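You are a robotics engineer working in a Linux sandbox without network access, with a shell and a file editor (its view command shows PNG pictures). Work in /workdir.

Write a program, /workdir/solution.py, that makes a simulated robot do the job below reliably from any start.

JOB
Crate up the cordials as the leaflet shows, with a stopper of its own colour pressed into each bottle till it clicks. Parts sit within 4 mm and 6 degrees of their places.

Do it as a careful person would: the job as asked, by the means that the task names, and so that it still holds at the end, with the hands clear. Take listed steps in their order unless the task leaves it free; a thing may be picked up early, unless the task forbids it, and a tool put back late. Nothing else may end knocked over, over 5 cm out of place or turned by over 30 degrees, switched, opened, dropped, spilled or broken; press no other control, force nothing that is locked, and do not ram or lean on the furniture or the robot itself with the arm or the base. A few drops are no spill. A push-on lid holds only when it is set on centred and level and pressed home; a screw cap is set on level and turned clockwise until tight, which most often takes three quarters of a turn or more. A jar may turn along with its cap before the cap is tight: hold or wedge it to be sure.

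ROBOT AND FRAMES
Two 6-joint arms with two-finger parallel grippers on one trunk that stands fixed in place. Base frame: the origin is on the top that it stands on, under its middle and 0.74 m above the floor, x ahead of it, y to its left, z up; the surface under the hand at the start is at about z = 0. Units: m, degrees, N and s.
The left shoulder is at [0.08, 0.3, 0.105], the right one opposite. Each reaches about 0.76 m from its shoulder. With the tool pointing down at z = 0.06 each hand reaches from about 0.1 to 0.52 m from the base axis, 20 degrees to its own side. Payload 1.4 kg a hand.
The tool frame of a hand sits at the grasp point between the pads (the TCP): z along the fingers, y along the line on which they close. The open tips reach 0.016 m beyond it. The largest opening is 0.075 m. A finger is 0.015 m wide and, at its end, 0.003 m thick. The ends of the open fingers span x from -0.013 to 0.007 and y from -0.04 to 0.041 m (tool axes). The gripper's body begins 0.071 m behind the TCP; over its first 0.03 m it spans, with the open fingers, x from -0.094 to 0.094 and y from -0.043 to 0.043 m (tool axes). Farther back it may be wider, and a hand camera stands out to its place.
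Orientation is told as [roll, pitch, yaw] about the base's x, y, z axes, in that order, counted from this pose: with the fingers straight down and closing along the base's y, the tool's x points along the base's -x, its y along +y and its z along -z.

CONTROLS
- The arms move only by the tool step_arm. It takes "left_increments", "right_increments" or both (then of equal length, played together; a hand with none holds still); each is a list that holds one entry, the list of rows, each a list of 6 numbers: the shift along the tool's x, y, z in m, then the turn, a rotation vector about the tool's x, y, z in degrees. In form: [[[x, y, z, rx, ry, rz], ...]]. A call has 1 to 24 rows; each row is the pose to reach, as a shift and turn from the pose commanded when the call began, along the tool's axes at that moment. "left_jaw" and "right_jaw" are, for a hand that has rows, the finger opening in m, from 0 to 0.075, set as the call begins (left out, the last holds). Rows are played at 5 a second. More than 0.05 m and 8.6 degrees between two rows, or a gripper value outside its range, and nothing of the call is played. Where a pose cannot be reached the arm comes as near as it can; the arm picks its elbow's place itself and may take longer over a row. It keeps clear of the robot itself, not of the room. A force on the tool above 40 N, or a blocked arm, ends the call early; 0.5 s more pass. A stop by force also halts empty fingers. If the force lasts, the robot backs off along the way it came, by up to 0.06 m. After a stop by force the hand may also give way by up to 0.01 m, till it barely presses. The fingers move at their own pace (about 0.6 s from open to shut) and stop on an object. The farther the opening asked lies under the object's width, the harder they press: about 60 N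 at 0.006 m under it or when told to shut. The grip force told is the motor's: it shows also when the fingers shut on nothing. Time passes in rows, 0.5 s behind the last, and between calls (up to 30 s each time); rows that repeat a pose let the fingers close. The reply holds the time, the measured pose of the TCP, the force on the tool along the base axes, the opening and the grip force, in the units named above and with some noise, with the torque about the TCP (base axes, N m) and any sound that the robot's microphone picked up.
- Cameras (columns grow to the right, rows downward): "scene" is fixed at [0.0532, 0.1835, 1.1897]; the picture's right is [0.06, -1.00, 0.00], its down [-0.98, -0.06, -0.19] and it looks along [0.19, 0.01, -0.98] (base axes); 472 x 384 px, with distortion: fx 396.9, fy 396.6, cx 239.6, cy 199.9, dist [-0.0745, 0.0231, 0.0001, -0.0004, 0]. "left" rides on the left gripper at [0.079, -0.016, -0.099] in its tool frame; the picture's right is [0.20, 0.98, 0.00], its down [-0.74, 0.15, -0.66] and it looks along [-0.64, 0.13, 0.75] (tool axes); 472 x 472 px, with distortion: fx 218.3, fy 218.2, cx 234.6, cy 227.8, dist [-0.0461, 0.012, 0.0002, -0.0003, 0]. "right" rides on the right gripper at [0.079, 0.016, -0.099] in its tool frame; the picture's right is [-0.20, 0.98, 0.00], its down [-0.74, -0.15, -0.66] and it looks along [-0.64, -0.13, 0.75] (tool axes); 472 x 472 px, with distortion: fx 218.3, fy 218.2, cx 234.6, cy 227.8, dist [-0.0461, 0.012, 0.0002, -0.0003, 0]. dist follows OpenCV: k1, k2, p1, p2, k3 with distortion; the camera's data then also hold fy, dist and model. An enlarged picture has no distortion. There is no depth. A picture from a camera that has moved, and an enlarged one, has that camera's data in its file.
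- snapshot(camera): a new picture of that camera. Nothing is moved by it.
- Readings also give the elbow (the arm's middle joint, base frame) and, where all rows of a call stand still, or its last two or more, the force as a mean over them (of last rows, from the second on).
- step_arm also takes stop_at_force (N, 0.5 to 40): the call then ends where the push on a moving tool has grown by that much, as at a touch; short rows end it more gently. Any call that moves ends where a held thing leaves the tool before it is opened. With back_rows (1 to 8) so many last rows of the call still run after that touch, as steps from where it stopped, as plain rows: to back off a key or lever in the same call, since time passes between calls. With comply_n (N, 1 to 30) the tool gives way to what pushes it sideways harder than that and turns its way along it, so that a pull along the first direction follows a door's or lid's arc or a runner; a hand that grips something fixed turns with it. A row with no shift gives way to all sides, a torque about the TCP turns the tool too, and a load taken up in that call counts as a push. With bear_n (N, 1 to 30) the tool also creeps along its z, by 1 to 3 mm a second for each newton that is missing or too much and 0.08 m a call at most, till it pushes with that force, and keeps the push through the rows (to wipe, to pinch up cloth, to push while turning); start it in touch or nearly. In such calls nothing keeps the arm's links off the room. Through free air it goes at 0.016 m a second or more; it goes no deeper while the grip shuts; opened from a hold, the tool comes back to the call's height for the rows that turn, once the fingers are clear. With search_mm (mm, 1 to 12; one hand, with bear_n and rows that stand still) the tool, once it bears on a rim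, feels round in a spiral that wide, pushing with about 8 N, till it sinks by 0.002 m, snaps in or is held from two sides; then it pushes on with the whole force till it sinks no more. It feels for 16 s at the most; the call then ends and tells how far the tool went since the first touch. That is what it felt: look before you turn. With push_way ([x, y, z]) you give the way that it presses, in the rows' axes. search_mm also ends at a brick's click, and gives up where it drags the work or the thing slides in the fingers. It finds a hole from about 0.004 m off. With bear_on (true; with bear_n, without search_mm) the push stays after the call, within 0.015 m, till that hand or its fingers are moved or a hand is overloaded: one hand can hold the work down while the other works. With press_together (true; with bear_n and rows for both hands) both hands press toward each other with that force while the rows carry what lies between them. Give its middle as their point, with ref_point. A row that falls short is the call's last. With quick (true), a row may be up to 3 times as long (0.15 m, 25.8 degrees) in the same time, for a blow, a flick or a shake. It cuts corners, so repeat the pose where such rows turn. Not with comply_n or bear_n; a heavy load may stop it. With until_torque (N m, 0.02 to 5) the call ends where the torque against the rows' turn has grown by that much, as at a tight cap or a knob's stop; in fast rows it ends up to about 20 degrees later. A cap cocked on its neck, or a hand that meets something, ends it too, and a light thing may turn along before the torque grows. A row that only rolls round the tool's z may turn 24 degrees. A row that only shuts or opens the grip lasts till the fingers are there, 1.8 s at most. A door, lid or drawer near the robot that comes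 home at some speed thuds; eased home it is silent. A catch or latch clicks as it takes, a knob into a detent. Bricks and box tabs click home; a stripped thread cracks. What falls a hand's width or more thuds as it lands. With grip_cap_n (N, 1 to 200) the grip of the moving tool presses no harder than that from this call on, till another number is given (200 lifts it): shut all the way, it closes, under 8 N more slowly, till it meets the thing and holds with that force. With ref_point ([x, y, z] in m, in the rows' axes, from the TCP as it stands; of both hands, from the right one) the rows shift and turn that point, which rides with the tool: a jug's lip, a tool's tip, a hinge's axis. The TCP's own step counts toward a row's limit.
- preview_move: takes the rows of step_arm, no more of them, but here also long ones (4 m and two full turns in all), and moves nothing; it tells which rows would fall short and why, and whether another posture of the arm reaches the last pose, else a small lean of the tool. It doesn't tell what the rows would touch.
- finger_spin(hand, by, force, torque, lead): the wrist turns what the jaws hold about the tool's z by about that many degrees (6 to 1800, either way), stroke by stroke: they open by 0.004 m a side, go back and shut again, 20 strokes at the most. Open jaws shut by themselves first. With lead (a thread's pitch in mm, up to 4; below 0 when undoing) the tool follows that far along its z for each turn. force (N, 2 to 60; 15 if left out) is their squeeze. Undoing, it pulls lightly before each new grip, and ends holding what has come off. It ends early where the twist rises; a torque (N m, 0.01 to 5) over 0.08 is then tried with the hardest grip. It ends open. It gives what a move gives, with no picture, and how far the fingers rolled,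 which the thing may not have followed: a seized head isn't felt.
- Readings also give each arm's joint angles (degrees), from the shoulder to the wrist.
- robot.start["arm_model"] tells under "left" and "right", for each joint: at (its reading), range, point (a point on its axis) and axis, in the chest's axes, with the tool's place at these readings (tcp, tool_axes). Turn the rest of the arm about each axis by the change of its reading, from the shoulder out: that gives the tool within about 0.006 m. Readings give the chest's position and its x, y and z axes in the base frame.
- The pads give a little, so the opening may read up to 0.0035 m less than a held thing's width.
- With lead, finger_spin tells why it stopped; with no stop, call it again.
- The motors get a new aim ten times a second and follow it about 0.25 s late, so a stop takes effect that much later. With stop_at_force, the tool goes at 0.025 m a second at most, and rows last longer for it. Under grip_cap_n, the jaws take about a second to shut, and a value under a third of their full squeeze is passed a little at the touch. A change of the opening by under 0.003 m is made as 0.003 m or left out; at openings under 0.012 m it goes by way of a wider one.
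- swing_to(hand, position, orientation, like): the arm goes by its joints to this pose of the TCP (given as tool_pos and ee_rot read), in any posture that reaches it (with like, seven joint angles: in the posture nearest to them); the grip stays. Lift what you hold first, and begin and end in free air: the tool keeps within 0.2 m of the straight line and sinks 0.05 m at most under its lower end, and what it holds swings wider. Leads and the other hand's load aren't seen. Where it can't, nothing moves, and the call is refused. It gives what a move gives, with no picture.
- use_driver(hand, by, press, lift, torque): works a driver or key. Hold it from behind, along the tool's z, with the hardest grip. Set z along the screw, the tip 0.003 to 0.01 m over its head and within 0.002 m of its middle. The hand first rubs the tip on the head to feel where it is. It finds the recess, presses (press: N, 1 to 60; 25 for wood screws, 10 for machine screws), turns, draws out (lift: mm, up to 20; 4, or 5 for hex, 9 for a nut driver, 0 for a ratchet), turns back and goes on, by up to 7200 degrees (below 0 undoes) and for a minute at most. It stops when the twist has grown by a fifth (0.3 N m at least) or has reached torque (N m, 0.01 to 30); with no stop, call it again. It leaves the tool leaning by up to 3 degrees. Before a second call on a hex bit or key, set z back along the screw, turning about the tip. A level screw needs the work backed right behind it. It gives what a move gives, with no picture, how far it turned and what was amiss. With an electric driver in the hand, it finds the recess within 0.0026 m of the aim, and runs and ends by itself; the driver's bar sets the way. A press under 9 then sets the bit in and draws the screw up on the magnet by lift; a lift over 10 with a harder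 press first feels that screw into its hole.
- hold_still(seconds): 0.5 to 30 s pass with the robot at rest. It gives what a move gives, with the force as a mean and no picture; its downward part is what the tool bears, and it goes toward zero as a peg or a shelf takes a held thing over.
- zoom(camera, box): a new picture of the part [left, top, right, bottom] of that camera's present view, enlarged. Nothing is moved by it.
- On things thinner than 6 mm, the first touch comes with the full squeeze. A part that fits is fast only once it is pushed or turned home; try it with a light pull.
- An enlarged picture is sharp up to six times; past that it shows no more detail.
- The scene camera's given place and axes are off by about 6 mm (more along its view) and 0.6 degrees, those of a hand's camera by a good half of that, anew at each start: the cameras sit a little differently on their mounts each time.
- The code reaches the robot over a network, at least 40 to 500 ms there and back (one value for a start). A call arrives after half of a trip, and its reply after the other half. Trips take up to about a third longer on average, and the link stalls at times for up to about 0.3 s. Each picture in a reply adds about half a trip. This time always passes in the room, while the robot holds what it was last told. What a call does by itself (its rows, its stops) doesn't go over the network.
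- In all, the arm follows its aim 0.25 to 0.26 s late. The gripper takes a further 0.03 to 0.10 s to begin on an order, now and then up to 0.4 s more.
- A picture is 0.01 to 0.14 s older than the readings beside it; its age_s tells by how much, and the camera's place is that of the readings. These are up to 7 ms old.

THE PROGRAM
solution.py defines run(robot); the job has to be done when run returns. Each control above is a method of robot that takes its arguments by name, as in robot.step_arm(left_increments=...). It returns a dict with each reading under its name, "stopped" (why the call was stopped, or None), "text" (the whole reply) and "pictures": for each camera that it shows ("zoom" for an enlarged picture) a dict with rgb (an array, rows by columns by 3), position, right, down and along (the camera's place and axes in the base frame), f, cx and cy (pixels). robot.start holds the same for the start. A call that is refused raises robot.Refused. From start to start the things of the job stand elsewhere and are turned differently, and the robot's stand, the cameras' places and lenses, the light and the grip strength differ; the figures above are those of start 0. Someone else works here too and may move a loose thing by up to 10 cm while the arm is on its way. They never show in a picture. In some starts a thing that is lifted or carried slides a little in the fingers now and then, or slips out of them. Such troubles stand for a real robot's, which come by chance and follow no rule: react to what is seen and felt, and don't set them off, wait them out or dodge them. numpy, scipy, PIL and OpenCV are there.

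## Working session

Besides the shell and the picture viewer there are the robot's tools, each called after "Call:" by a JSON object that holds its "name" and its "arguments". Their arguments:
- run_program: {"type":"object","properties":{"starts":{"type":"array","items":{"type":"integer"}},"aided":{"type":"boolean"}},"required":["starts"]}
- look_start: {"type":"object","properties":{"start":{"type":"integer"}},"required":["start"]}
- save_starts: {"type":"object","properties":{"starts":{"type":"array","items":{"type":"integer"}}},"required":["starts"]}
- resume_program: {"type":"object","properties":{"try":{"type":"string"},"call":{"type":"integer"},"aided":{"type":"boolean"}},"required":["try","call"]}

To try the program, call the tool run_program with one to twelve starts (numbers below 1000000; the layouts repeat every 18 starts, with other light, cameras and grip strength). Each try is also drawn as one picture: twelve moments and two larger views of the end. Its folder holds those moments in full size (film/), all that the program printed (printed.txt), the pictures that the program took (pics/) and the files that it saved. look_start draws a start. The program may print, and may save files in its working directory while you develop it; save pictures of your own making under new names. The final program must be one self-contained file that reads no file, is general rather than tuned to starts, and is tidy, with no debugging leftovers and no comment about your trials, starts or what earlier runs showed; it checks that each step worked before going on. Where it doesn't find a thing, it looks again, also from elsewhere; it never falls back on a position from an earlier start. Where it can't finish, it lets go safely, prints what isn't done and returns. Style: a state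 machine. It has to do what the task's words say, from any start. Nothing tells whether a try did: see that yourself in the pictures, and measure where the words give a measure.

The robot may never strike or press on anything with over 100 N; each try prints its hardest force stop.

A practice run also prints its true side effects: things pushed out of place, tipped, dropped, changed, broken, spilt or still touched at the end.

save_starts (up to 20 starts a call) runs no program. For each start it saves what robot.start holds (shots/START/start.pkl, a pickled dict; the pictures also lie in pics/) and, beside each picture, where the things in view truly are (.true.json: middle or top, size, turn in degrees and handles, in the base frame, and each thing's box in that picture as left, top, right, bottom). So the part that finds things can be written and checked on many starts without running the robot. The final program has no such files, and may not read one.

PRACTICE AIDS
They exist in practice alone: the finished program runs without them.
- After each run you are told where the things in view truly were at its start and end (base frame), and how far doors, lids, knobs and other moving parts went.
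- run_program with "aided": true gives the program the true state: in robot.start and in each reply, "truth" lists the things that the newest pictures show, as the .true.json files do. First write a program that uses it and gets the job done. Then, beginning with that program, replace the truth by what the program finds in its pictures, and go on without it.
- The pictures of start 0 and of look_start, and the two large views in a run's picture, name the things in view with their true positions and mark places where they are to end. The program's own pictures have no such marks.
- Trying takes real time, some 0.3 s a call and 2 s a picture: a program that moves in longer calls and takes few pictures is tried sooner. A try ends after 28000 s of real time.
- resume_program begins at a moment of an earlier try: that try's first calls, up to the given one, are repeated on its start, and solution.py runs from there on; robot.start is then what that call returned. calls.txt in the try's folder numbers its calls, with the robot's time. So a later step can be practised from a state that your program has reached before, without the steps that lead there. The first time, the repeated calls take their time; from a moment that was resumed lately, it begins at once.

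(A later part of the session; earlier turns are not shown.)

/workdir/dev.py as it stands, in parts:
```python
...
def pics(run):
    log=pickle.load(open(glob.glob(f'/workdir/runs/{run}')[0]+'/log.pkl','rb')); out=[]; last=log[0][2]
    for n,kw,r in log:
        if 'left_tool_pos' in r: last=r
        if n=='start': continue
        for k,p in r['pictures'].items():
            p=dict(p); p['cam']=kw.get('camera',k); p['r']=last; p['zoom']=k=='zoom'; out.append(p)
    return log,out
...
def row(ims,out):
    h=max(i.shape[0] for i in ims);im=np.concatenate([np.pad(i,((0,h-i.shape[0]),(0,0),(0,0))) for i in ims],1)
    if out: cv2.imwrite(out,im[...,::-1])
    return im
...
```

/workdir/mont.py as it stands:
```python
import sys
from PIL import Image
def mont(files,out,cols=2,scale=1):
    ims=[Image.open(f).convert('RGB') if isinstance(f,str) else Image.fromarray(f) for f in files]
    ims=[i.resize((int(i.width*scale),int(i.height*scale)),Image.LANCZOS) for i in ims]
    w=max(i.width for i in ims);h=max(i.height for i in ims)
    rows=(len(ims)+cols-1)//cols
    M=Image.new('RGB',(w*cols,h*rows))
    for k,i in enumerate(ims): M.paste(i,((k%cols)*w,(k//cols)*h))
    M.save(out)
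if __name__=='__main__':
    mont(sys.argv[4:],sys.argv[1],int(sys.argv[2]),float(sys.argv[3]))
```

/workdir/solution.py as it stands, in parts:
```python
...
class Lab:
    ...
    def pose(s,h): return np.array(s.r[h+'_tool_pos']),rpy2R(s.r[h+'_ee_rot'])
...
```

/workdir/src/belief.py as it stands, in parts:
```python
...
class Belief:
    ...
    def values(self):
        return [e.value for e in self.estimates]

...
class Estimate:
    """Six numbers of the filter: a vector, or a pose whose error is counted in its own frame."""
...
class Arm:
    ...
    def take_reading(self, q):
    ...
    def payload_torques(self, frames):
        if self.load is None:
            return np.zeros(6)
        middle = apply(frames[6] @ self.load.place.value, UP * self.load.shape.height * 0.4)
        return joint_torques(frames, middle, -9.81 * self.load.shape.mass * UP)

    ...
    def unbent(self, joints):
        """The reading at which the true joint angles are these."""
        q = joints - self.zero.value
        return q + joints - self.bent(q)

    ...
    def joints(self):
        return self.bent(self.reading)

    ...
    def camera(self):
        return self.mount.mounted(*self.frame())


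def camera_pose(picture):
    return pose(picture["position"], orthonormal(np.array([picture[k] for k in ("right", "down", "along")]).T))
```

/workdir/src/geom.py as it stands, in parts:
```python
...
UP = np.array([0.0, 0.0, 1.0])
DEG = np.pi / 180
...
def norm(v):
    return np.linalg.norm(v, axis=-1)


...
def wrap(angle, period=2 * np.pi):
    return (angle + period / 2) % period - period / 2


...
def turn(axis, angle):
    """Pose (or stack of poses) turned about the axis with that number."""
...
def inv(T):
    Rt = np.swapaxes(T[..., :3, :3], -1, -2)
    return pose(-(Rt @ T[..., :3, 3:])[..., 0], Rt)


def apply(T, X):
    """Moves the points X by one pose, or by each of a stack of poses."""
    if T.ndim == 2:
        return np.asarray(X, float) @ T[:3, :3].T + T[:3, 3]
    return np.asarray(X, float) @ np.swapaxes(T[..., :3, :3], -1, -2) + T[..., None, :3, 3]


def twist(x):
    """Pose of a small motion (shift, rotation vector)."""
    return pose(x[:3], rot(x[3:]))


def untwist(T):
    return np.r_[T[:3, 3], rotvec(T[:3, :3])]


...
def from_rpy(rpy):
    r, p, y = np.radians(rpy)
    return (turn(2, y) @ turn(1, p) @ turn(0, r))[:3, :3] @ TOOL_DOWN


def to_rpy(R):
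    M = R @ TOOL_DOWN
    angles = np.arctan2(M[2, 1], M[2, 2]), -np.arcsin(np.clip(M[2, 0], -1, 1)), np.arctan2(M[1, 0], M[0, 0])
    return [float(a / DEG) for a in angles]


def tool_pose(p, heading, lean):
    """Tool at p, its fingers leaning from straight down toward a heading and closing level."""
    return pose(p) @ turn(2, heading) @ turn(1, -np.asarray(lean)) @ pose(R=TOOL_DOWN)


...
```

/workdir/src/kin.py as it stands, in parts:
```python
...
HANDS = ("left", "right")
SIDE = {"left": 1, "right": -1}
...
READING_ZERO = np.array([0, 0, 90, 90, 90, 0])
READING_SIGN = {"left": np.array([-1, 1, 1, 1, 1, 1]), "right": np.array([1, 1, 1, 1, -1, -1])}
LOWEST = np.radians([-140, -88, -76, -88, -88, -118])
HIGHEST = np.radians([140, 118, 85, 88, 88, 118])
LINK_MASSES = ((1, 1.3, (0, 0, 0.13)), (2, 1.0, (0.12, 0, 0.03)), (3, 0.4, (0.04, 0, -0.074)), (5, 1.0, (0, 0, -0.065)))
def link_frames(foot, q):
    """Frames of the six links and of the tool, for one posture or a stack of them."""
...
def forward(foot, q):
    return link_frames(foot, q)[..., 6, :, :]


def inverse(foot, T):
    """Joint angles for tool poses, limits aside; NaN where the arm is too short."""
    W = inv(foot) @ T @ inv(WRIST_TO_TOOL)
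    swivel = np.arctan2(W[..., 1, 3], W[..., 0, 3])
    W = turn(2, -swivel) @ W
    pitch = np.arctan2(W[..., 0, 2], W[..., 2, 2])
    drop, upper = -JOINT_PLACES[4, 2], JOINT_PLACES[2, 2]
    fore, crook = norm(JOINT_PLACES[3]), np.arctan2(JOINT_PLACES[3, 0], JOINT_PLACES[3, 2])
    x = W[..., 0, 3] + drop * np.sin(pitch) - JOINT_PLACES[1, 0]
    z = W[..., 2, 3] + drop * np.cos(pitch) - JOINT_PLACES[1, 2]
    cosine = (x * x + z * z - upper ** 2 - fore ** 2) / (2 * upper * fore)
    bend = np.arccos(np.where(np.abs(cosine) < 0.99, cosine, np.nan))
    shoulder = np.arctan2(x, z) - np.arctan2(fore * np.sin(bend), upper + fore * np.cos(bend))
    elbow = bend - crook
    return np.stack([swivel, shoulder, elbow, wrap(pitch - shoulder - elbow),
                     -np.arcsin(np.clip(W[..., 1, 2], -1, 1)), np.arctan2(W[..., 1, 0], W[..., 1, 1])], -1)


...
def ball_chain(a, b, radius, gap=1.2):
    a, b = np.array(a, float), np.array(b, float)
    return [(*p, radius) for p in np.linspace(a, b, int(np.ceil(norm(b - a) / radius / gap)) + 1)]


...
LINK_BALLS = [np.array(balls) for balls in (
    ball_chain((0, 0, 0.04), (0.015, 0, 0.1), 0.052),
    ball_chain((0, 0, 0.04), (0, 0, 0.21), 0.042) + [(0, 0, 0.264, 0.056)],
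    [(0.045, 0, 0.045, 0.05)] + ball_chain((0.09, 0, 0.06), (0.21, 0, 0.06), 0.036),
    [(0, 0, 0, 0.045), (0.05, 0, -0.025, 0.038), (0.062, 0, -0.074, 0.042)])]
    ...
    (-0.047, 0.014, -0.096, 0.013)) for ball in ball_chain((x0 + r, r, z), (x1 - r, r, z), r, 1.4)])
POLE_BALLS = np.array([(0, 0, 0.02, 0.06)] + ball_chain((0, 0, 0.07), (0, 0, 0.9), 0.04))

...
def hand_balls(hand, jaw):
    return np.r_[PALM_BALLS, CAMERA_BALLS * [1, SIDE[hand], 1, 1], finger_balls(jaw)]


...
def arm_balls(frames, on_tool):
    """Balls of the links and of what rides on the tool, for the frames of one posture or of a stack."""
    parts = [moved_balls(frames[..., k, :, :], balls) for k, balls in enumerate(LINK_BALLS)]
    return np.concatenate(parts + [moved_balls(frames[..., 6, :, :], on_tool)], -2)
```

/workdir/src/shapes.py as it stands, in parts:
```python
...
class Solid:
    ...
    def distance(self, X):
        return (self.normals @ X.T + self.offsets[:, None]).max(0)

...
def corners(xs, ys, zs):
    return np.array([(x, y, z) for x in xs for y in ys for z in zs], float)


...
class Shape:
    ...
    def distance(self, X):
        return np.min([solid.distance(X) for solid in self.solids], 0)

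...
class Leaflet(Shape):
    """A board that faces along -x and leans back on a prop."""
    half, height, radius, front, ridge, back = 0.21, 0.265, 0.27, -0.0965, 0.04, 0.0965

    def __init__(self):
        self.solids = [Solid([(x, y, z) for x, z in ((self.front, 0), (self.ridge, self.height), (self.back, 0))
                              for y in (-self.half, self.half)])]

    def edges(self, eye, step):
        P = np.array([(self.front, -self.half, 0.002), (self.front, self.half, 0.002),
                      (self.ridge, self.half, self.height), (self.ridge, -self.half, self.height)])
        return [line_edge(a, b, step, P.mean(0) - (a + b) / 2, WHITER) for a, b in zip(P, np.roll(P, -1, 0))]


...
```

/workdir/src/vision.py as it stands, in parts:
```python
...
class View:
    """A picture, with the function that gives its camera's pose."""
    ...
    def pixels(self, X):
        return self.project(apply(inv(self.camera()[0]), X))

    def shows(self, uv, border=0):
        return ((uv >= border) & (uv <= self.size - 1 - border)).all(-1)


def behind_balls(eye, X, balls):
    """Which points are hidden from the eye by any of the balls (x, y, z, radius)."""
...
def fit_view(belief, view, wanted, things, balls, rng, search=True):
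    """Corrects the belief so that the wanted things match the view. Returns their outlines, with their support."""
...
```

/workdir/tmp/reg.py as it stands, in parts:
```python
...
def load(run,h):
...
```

```bash
cd /workdir && df -h . | tail -1; du -sh runs/004_start3/pics; ls runs/004_start3/pics | grep png | wc -l; ls runs/004_start3/pics | grep png | head -8; head -12 runs/004_start3/calls.txt; ./py -c "
from dev import *
log,P=pics('004_start3')
print(len(P)); print(log[5][2]['text']); print(log[4][2]['text'][:600])
im=cv2.imread(sorted(glob.glob('runs/004_start3/pics/*.png'))[3])[...,::-1];print(abs(im.astype(int)-P[0]['rgb']).max())
log=pickle.load(open('runs/007_start14/log.pkl','rb'))
print([ (n,r['text']) for n,kw,r in log if n=='step_arm'][3])
"
```

```text
/dev/vda        252G  1.8G   80G   3% /
25M	runs/004_start3/pics
80
000_left.png
000_right.png
000_scene.png
008_left.png
011_left.png
013_left.png
015_left.png
018_left.png
1 1.1 s step_arm
2 3.0 s swing_to
3 4.2 s step_arm
4 6.2 s swing_to
5 8.1 s swing_to
6 9.7 s swing_to
7 10.0 s snapshot
8 11.5 s swing_to
9 11.9 s snapshot
10 13.6 s swing_to
11 13.9 s snapshot
12 15.6 s swing_to
77
time_s: 8.1
left_tool_pos: [0.285, 0.2999, 0.2719]
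left_ee_rot: [-0.2, -35.6, 0.0]
left_ft_force: [2.8, 1.4, 4.1]
left_wrist_torque: [-0.05, -0.02, -0.07]
left_grip_width: 0.0751
left_grasp_force: 0.1
left_joint angles: [-0.2, -23.5, 0.0, 92.0, 75.9, 89.7, -0.1]
left_elbow: [-0.025, 0.3, 0.347]
right_tool_pos: [0.1203, -0.5523, 0.271]
right_ee_rot: [-0.1, -34.9, -75.2]
right_ft_force: [0.6, -2.0, 2.9]
right_wrist_torque: [0.01, -0.02, -0.02]
right_grip_width: 0.0751
right_grasp_force: 0.1
right_joint angles: [-76.8, -16.5, 0.0, 87.8, 73.8, 89.2, -1.4]
right_elbow: [0.0481, -0.247, 0.358]
chest position: [0.0, -0.0, 0.1053]
chest axes: [[1.0, 0.0, 0.0], [0.0, 1.0, 0.0], [0.0, 0.0, 1.0]]
time_s: 6.2
left_tool_pos: [0.1198, 0.5511, 0.2705]
left_ee_rot: [0.3, -34.7, 75.2]
left_ft_force: [1.5, 1.7, 1.9]
left_wrist_torque: [-0.04, -0.03, 0.07]
left_grip_width: 0.0751
left_grasp_force: 0.0
left_joint angles: [-76.7, -16.6, 0.0, 88.0, 73.9, 89.5, -1.2]
left_elbow: [0.047, 0.246, 0.3581]
right_tool_pos: [0.1207, -0.5523, 0.2711]
right_ee_rot: [-0.1, -34.9, -75.1]
right_ft_force: [1.4, -0.6, 2.7]
right_wrist_torque: [-0.04, -0.01, -0.08]
right_grip_width: 0.0751
right_grasp_force: 0.0
right_joint angles: [-76.8, -16.4, 0.0, 87.7, 73.8, 89.1, -1.4]
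right_elbow: [0.0471, -0.2471, 0.3579
0
('step_arm', "time_s: 5.9\nleft_tool_pos: [0.3624, 0.0943, 0.2001]\nleft_ee_rot: [-0.3, -26.3, -32.1]\nleft_ft_force: [-1.1, 1.6, -0.9]\nleft_wrist_torque: [0.04, -0.06, 0.09]\nleft_grip_width: 0.0751\nleft_grasp_force: 0.1\nleft_joint angles: [34.2, 7.9, 0.0, 80.1, 65.7, 90.7, 1.9]\nleft_elbow: [0.1059, 0.2682, 0.3668]\nright_tool_pos: [0.3874, -0.2237, 0.1538]\nright_ee_rot: [-0.3, 0.0, 0.2]\nright_ft_force: [-4.4, -0.6, -2.4]\nright_wrist_torque: [-0.01, -0.03, 0.01]\nright_grip_width: 0.0751\nright_grasp_force: 0.0\nright_joint angles: [11.8, 25.1, 0.0, 67.2, 87.7, 90.3, 11.6]\nright_elbow: [0.1891, -0.273, 0.344]\nleft joints allow a turn about the tool's z of: [120.0, -120.0]\nchest position: [0.0001, 0.0001, 0.1052]\nchest axes: [[1.0, 0.0, 0.0], [0.0, 1.0, 0.0], [0.0, 0.0, 1.0]]")
```

```bash
cd /workdir && ./py - <<'EOF'
s=open('src/kin.py').read()
s=s.replace("LOWEST = np.radians([-140, -88, -76, -88, -88, -118])\nHIGHEST = np.radians([140, 118, 85, 88, 88, 118])","LOWEST = np.radians([-140, -88, -70, -150, -70, -118])\nHIGHEST = np.radians([140, 118, 85, -2, 70, 118])")
s=s.replace("wrap(pitch - shoulder - elbow),","wrap(pitch - shoulder - elbow + 1.5) - 1.5,")
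s=s.replace("POLE_BALLS = np.array([(0, 0, 0.02, 0.06)] + ball_chain((0, 0, 0.07), (0, 0, 0.9), 0.04))","POLE_BALLS = np.array([(0, 0, 0.02, 0.055), (-0.11, 0, 0.66, 0.07)] + ball_chain((0, 0, 0.07), (-0.17, 0, 0.58), 0.03, 1.5))")
s=s.replace("[(0.045, 0, 0.045, 0.05)]","[(0.045, 0, 0.045, 0.056)]")
open('src/kin.py','w').write(s)
s=open('src/shapes.py').read()
s=s.replace("0.21, 0.265, 0.27, -0.0965, 0.04, 0.0965","0.21, 0.265, 0.27, -0.094, 0.05, 0.0965")
open('src/shapes.py','w').write(s)
EOF
cat > src/space.py <<'EOF'
from vision import *

# ---------------------------------------------------------------- free space and routes

LEVERS = np.array([0.55, 0.55, 0.45, 0.27, 0.22, 0.16])
LINK_COUNT = sum(len(balls) for balls in LINK_BALLS)
BASE_COUNT = len(LINK_BALLS[0]) + len(LINK_BALLS[1])


def travel(change):
    """Roughly how far the hand goes for a change of the joint angles."""
    return norm(change * LEVERS)


def ball_gaps(a, b):
    """Least gap of each of the balls a to any of the balls b."""
    squares = (a[..., :3] ** 2).sum(-1)[..., None] + (b[..., :3] ** 2).sum(-1)[..., None, :]
    squares = squares - 2 * a[..., :3] @ np.swapaxes(b[..., :3], -1, -2)
    return (np.sqrt(np.maximum(squares, 0)) - b[..., None, :, 3]).min(-1) - a[..., 3]


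class Space:
    """Where one arm can go among the things and the rest of the robot. Postures are true joint angles."""
    NEAR, LINK_SLACK, ROBOT_SLACK = 0.03, 0.005, 0.01

    def __init__(self, arm, things, robot_balls, far_x, floor=0.0):
        self.foot, self.robot_balls, self.far_x, self.floor = arm.foot.value, robot_balls, far_x, floor
        error = arm.joints - arm.reading
        self.low, self.high = LOWEST + error + 1.5 * DEG, HIGHEST + error - 1.5 * DEG
        self.obstacles = [(t.shape, t.pose) for t in things]

    def solve(self, T):
        q = inverse(self.foot, T)
        return np.where(((q >= self.low) & (q <= self.high)).all(-1)[..., None], q, np.nan)

    def slack(self, q):
        """Angle left to the nearest joint limit."""
        return np.minimum(q - self.low, self.high - q).min(-1)

    def clearance(self, Q, on_tool, extra=()):
        """Least distance to anything for each posture, up to NEAR; extra holds more shapes with their poses."""
        if len(Q) > 400:
            return np.concatenate([self.clearance(Q[k:k + 400], on_tool, extra) for k in range(0, len(Q), 400)])
        balls = arm_balls(link_frames(self.foot, Q), on_tool)
        balls[:, :LINK_COUNT, 3] += self.LINK_SLACK
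        least = np.full(len(Q), self.NEAR)
        moving = balls[:, BASE_COUNT:]
        least = np.minimum(least, (moving[..., 2] - moving[..., 3]).min(1) - self.floor)
        least = np.minimum(least, self.far_x - (moving[..., 0] + moving[..., 3]).max(1))
        bulky = balls[:, np.r_[np.ones(LINK_COUNT, bool), (on_tool[:, 3] > 0.008) | (np.arange(len(on_tool)) % 4 == 0)]]
        least = np.minimum(least, ball_gaps(bulky[:, LINK_COUNT:], balls[:, :BASE_COUNT]).min(1))
        lowest, highest = bulky[..., :3].min((0, 1)) - 0.16, bulky[..., :3].max((0, 1)) + 0.16
        near = ((self.robot_balls[:, :3] > lowest) & (self.robot_balls[:, :3] < highest)).all(1)
        if near.any():
            least = np.minimum(least, ball_gaps(bulky, self.robot_balls[near]).min(1) - self.ROBOT_SLACK)
        owner, flat = np.repeat(np.arange(len(Q)), balls.shape[1]), balls.reshape(-1, 4)
        low = flat[:, 2] - flat[:, 3] < Leaflet.height + self.NEAR
        owner, (x, y, z, radius) = owner[low], flat[low].T.copy()
        for shape, T in self.obstacles + list(extra):
            mx, my, mz = apply(T, UP * shape.height / 2)
            near = np.flatnonzero((x - mx) ** 2 + (y - my) ** 2 + (z - mz) ** 2 < (radius + shape.radius + self.NEAR) ** 2)
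            if len(near):
                local = apply(inv(T), np.c_[x[near], y[near], z[near]])
                np.minimum.at(least, owner[near], shape.distance(local) - radius[near])
        return least


class Router:
    """Finds a route between two postures (RRT-connect). It may be as tight near its ends as the ends are."""

    def __init__(self, space, on_tool, rng, upright=None, margin=0.018):
        self.space, self.on_tool, self.rng, self.upright, self.margin = space, on_tool, rng, upright, margin

    def free(self, Q):
        tool = forward(self.space.foot, Q)
        needed = np.full(len(Q), self.margin)
        for place, room in self.ends:
            needed = np.minimum(needed, room - 0.001 + 0.2 * np.maximum(norm(tool[:, :3, 3] - place) - 0.005, 0))
        free = self.space.clearance(Q, self.on_tool) >= needed
        return free if self.upright is None else free & (tool[:, 2, :3] @ self.upright > np.cos(20 * DEG))

    def advance(self, a, b):
        """The farthest free posture on the line from a to b, and whether that is b."""
        Q = np.linspace(a, b, int(travel(b - a) / 0.012) + 2)[1:]
        free = self.free(Q)
        if free.all():
            return b, True
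        return (Q[free.argmin() - 2] if free.argmin() > 1 else None), False

    def waypoints(self, start, goal):
        """Free postures at random, with the tool turned much as it is at either end."""
        n, ends = 500, forward(self.space.foot, np.array([start, goal]))
        T = ends[self.rng.integers(2, size=n)]
        places = ends[0, :3, 3] + self.rng.random((n, 1)) * (ends[1, :3, 3] - ends[0, :3, 3])
        places = np.where(self.rng.random((n, 1)) < 0.5, places, T[:, :3, 3])
        places += self.rng.normal(size=(n, 3)) * self.rng.uniform(0.01, 0.14, (n, 1)) + UP * 0.04
        T = pose(places) @ turn(2, self.rng.normal(size=n) * 0.5) @ pose(R=T[:, :3, :3])
        Q = self.space.solve(T @ turn(1, self.rng.normal(size=n) * (0.35 if self.upright is None else 0.12)))
        Q = Q[~np.isnan(Q[:, 0])]
        return Q[self.free(Q)] if len(Q) else Q

    def route(self, start, goal, effort=240):
        ends = np.array([start, goal])
        self.ends = list(zip(forward(self.space.foot, ends)[:, :3, 3], self.space.clearance(ends, self.on_tool)))
        if self.advance(start, goal)[1]:
            return ends
        trees, pool = ([[start]], [[goal]]), []
        for attempt in range(effort):
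            pool = pool or list(self.waypoints(start, goal)[:60]) or [(start + goal) / 2]
            near = self.grow(trees[attempt % 2], pool.pop())
            far = self.grow(trees[1 - attempt % 2], near[-1]) if near else None
            if far and np.array_equal(far[-1], near[-1]):
                path = near + far[-2::-1]
                return self.shorten(path[::-1] if attempt % 2 else path)
        return None

    def grow(self, tree, target):
        """A tree is a list of branches, each from the root on. Returns the new branch toward the target."""
        branch = tree[travel(np.array([b[-1] for b in tree]) - target).argmin()]
        reached = self.advance(branch[-1], target)[0]
        if reached is None:
            return None
        tree.append(branch + [reached])
        return tree[-1]

    def shorten(self, path):
        for _ in range(25):
            if len(path) < 3:
                break
            i, j = np.sort(self.rng.choice(len(path) - 1, 2, replace=False))
            a, b = (path[k] + max(0, min(1, self.rng.uniform(-0.3, 1.3))) * (path[k + 1] - path[k]) for k in (i, j))
            if self.advance(a, b)[1]:
                path = path[:i + 1] + [a, b] + path[j + 1:]
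                path = [q for k, q in enumerate(path) if k == 0 or travel(q - path[k - 1]) > 1e-9]
        return np.array(path)
EOF
cat > src/rig.py <<'EOF'
from space import *

# ---------------------------------------------------------------- driving the arms


class Trouble(Exception):
    """A step did not work as meant."""


class Drive(Arm):
    """Moves an arm. A joint trails its aim by its friction, so the aim runs that far ahead of where it should be."""
    FRICTION = np.radians([0.25, 0.65, 0.55, 0.6, 0.42, 0.38])
    STIFFNESS = np.array([80, 80, 80, 10, 10, 10.0])

    def __init__(self, rig, hand):
        super().__init__(rig.belief, hand, rig.robot.start)
        self.rig, self.aim, self.way, self.bias = rig, self.reading.copy(), np.zeros(6), np.zeros(6)

    def read(self, reply):
        T = pose(reply[self.hand + "_tool_pos"], from_rpy(reply[self.hand + "_ee_rot"]))
        q = inverse(self.nominal_foot, T)
        if np.isnan(q).any():
            q = np.radians((np.delete(reply[self.hand + "_joint angles"], 2) - READING_ZERO) * READING_SIGN[self.hand])
        self.take_reading(q)
        self.jaw, self.force = reply[self.hand + "_grip_width"], np.array(reply[self.hand + "_ft_force"])

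    def sag(self, q):
        """How far the aim must lie off a reading to bear the load."""
        return -self.payload_torques(link_frames(self.nominal_foot, q)) / self.STIFFNESS

    def send(self, aims, jaw=None, **options):
        """Plays one row for each aim, and tells whether all of them were played."""
        while len(aims):
            rows = [untwist(T) for T in inv(forward(self.nominal_foot, self.aim)) @ forward(self.nominal_foot, np.array(aims[:24]))]
            count = next((k for k, row in enumerate(rows) if norm(row[3:]) > 2.4), len(rows))
            rows = [[float(v) for v in np.r_[row[:3], row[3:] / DEG]] for row in rows[:count]]
            grip = {} if jaw is None else {self.hand + "_jaw": float(jaw)}
            for aim in aims[:count]:
                self.trail = np.where(np.abs(aims[count - 1] - aim) > 1.5 * DEG, np.sign(aims[count - 1] - aim), self.trail)
            reply = self.rig.call("step_arm", **{self.hand + "_increments": [rows]}, **grip, **options)
            self.aim, aims, jaw = aims[count - 1], aims[count:], None
            if reply["stopped"] or "out of reach" in reply["text"]:
                self.resume()
                return False
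        return True

    def resume(self):
        """Makes the aim known again, by sending the arm to where it is."""
        self.swing(self.reading + self.sag(self.reading))

    def swing(self, aim):
        aim = np.clip(aim, LOWEST - 0.1 * (LOWEST < -100 * DEG), HIGHEST)
        T, like = forward(self.nominal_foot, aim), aim / DEG * READING_SIGN[self.hand] + READING_ZERO
        self.rig.call("swing_to", hand=self.hand, position=[float(v) for v in T[:3, 3]], orientation=to_rpy(T[:3, :3]),
                      like=[float(v) for v in np.insert(like, 2, 0)])
        self.aim, self.way, self.bias = aim, np.zeros(6), np.zeros(6)

    def aims_for(self, readings):
        """The aims that bring the motors through these readings."""
        aims, last = [], self.reading
        for q in readings:
            moves = np.abs(q - last) > 0.04 * DEG
            self.way, last = np.where(moves, np.sign(q - last), self.way), np.where(moves, q, last)
            aims.append(np.clip(q + self.sag(q) + self.bias + self.way * self.FRICTION, LOWEST, HIGHEST))
        return aims

    @property
    def lag(self):
        """How far the aim lies beyond the reading, apart from what friction and load explain."""
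        return self.aim - self.reading - self.sag(self.reading) - self.way * self.FRICTION

    def follow(self, path, stride=0.035, jaw=None, **options):
        """Goes along a path of true postures, gently at both ends and by at most the stride in a row."""
        lengths = np.r_[0, np.cumsum(np.maximum(travel(np.diff(path, axis=0)), 1e-9))]
        count = int(np.ceil(lengths[-1] / stride + 0.5))
        shares = np.convolve(np.r_[np.ones(count)], [0.25, 0.5, 0.25]) if count > 1 else np.array([0.7, 0.3])
        marks = np.unique(np.r_[np.cumsum(shares) / shares.sum() * lengths[-1], lengths[1:-1]])
        postures = np.array([np.interp(marks, lengths, joint) for joint in np.transpose(path)]).T
        aims = self.within_row_limits(self.aims_for([self.unbent(q) for q in postures]))
        return self.send(aims + aims[-1:], jaw, **options)

    def within_row_limits(self, aims):
        rows, last = [], self.aim
        for aim in aims:
            step = untwist(inv(forward(self.nominal_foot, last)) @ forward(self.nominal_foot, aim))
            rows += list(np.linspace(last, aim, int(max(norm(step[:3]) / 0.045, norm(step[3:]) / (7.5 * DEG))) + 2)[1:])
            last = aim
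        return rows

    def posture_for(self, T):
        return inverse(self.foot.value, T @ inv(self.wobble.value))

    def glide(self, T, stride=0.012, **options):
        """Takes the tool along a straight line to a pose."""
        start = self.pose
        step = untwist(inv(start) @ T)
        shares = np.linspace(0, 1, int(norm(step[:3]) / 0.02) + 2)
        path = self.posture_for(start @ np.array([twist(step * share) for share in shares]))
        if np.isnan(path).any():
            raise Trouble(f"the {self.hand} arm is too short")
        return self.follow(path, stride, **options)

    def miss(self, T, point):
        """How far a point that rides on the tool is from where it would be with the tool at T."""
        return apply(self.pose, point) - apply(T, point)

    def settle(self, T, points=np.zeros((1, 3)), tolerance=0.0007, tries=5):
        """Corrects the aim till these points on the tool are where they should be. Height counts for less."""
        for _ in range(tries):
            if norm(self.miss(T, points) * [1, 1, 0.5]).max() < tolerance:
                return True
            self.bias = self.lag
            aim = self.aims_for([self.unbent(self.posture_for(T))])
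            self.send(self.within_row_limits(aim) + aim)
        return norm(self.miss(T, points) * [1, 1, 0.5]).max() < tolerance

    def grip(self, jaw, rows=4, **options):
        self.send([self.aim] * rows, jaw, **options)


class Rig:
    """The robot: both arms, the cameras, and the things that they have found."""

    def __init__(self, robot):
        self.robot, self.belief, self.rng = robot, Belief(), np.random.default_rng(0)
        self.arms = {hand: Drive(self, hand) for hand in HANDS}
        self.lenses = {name: View(robot.start["pictures"][name], None) for name in HANDS + ("scene",)}
        self.scene = Estimate(self.belief, camera_pose(robot.start["pictures"]["scene"]),
                              np.array([0.006, 0.006, 0.01, 0.011, 0.011, 0.011]))
        for name, lens in self.lenses.items():
            lens.camera = self.arms[name].camera if name in HANDS else self.scene.mounted
        self.things, self.heard = [], ""

    def call(self, name, **arguments):
        reply = getattr(self.robot, name)(**arguments)
        if "left_tool_pos" in reply:
            for arm in self.arms.values():
                arm.read(reply)
        self.heard += "".join(line for line in reply["text"].splitlines() if "sound" in line or "click" in line)
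        return reply

    def balls(self):
        return np.concatenate([arm.balls() for arm in self.arms.values()] + [POLE_BALLS])

    def known(self):
        return [thing for thing in self.things if thing.known]

    def picture(self, name, middle=None, half=None):
        """A view from a camera: whole, or enlarged about a pixel."""
        lens = self.lenses[name]
        if middle is None:
            picture = self.call("snapshot", camera=name)["pictures"][name]
        else:
            half = min(max(half, lens.size[0] / 12), lens.size[0] / 2) * lens.size / lens.size[0]
            middle = np.clip(middle, half, lens.size - half)
            frame = [int(round(v)) for v in np.r_[middle - half, middle + half]]
            picture = self.call("zoom", camera=name, box=frame)["pictures"]["zoom"]
        if name in HANDS:
            arm = self.arms[name]
            q = inverse(arm.nominal_foot, camera_pose(picture) @ inv(arm.nominal_mount))
            arm.take_reading(np.where(np.isnan(q), arm.reading, q))
        return View(picture, lens.camera)

    def picture_of(self, name, points):
        """A view from a camera, enlarged to just hold these points."""
        lens = self.lenses[name]
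        uv = np.clip(lens.pixels(points), 0, lens.size)
        half = ((uv.max(0) - uv.min(0)) * lens.size[0] / lens.size).max() / 2 + 4
        return self.picture(name) if half > lens.size[0] * 0.42 else self.picture(name, (uv.max(0) + uv.min(0)) / 2, half)

    def fit(self, view, wanted=None, search=True):
        outlines = fit_view(self.belief, view, wanted or self.known(), self.known(), self.balls, self.rng, search)
        return {outline.thing: outline for outline in outlines}
EOF
cat > tmp/recorder.py <<'EOF'


# ---- dev recorder
import pickle as _pickle, time as _time, traceback as _tb
class _Rec:
    def __init__(s, robot):
        s._r = robot; s.start = robot.start; s.Refused = robot.Refused; s.log = [('start', {}, robot.start)]
    def __getattr__(s, name):
        def f(**kw):
            try: r = getattr(s._r, name)(**kw)
            except s.Refused as e:
                s.log.append((name, kw, str(e))); raise
            c = dict(r); c['pictures'] = {k: {a: b for a, b in p.items() if a != 'rgb'} for k, p in r.get('pictures', {}).items()}
            s.log.append((name, kw, c)); return r
        return f
_run = run
def run(robot):
    r = _Rec(robot); t = _time.process_time()
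    try: _run(r)
    except Exception: _tb.print_exc(file=__import__('sys').stdout)
    finally:
        _pickle.dump(r.log, open('rec.pkl', 'wb')); print('calls', len(r.log), 'cpu %.0f' % (_time.process_time() - t))
EOF
cat > build.py <<'EOF'
import sys,re
mods=sys.argv[1].split(',') if len(sys.argv)>1 and sys.argv[1] else None
order='geom kin shapes belief vision space rig survey plan job'.split()
files=[f'src/{m}.py' for m in (mods or order)]+sys.argv[2:]
out=''
for f in files:
    s=open(f).read()
    s=re.sub(r'^from (%s) import \*\n+'%'|'.join(order),'',s,flags=re.M)
    out+=('\n\n' if out else '')+s.strip('\n')+'\n'
open('solution.py','w').write(out); print(len(out.splitlines()),'lines')
EOF
cat >> dev.py <<'EOF'
class Replay:
    class Refused(Exception): pass
    def __init__(s,run,strict=True):
        s.dir=sorted(glob.glob(f'/workdir/runs/{run}'))[-1]; s.log=pickle.load(open(s.dir+'/rec.pkl','rb')); s.start=s.log[0][2]; s.k=0; s.strict=strict
    def reply(s,k):
        n,kw,r=s.log[k]
        if isinstance(r,str): raise s.Refused(r)
        r=dict(r); r['pictures']={c:dict(p,rgb=np.ascontiguousarray(cv2.imread(f'{s.dir}/pics/{k:03d}_{c}.png')[...,::-1])) for c,p in r['pictures'].items()}
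        return r
    def __getattr__(s,name):
        def f(**kw):
            s.k+=1
            if s.k>=len(s.log): raise SystemExit('end of log')
            if s.log[s.k][0]!=name or kw.get('camera')!=s.log[s.k][1].get('camera'): raise SystemExit(f'diverged at {s.k}: {name} vs {s.log[s.k][0]}')
            return s.reply(s.k)
        return f
EOF
cat > tmp/e6.py <<'EOF'
HOME = np.radians([0, -15, -25, -15, 0, 0])
def rise(arm):
    T = arm.pose; path = [arm.joints]
    heading = arm.joints[0]
    for z in np.arange(T[2, 3] + 0.02, 0.33, 0.02):
        Q = inverse(arm.foot.value, tool_pose((T[0, 3], T[1, 3], z), heading, np.arange(0, 70) * DEG))
        ok = Q[:, 3] < -3 * DEG
        q = Q[ok.argmax()].copy(); q[4:] = path[0][4:]; path.append(q)
    arm.follow(np.array(path), 0.02)
    arm.swing(arm.unbent(np.r_[heading, HOME[1:]]))
def run(robot):
    rig = Rig(robot); np.set_printoptions(precision=2, suppress=True)
    for arm in rig.arms.values(): rise(arm)
    lens = rig.lenses['scene']; eye = lens.camera()[0][:3, 3]
    X = corners(np.arange(0.05, 0.76, 0.04), np.arange(-0.66, 0.6, 0.04), [0.03])
    X = X[lens.shows(lens.pixels(X))]
    weight = np.ones(len(X))
    for rnd in range(2):
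        for h, arm in rig.arms.items():
            Q = np.array([np.r_[a * SIDE[h] * DEG, HOME[1:]] for a in range(-15, 136, 15)])
            cover = np.array([behind_balls(eye, X, b) for b in arm_balls(link_frames(arm.foot.value, Q), hand_balls(h, .075))])
            k = (cover @ weight).argmin(); print(h, Q[k, 0] / DEG, cover[k].sum(), cover[k] @ weight); weight[cover[k]] *= 10
            arm.follow(np.array([arm.joints, Q[k]]), 0.06)
            print((arm.joints - Q[k]) / DEG)
        rig.picture('scene')
        if rnd == 0:
            for u in (0.2, 0.5, 0.8):
                for v in (0.2, 0.5, 0.8): rig.picture('scene', lens.size * [u, v], lens.size[0] * 0.2)
EOF
./py build.py geom,kin,shapes,belief,vision,space,rig tmp/e6.py tmp/recorder.py && ./py -c "
import solution as s, numpy as np
print(s.forward(np.eye(4),s.HOME).round(3))"
```

```text
1187 lines
[[-0.574  0.     0.819  0.272]
 [ 0.     1.     0.     0.   ]
 [-0.819  0.    -0.574  0.39 ]
 [ 0.     0.     0.     1.   ]]
```

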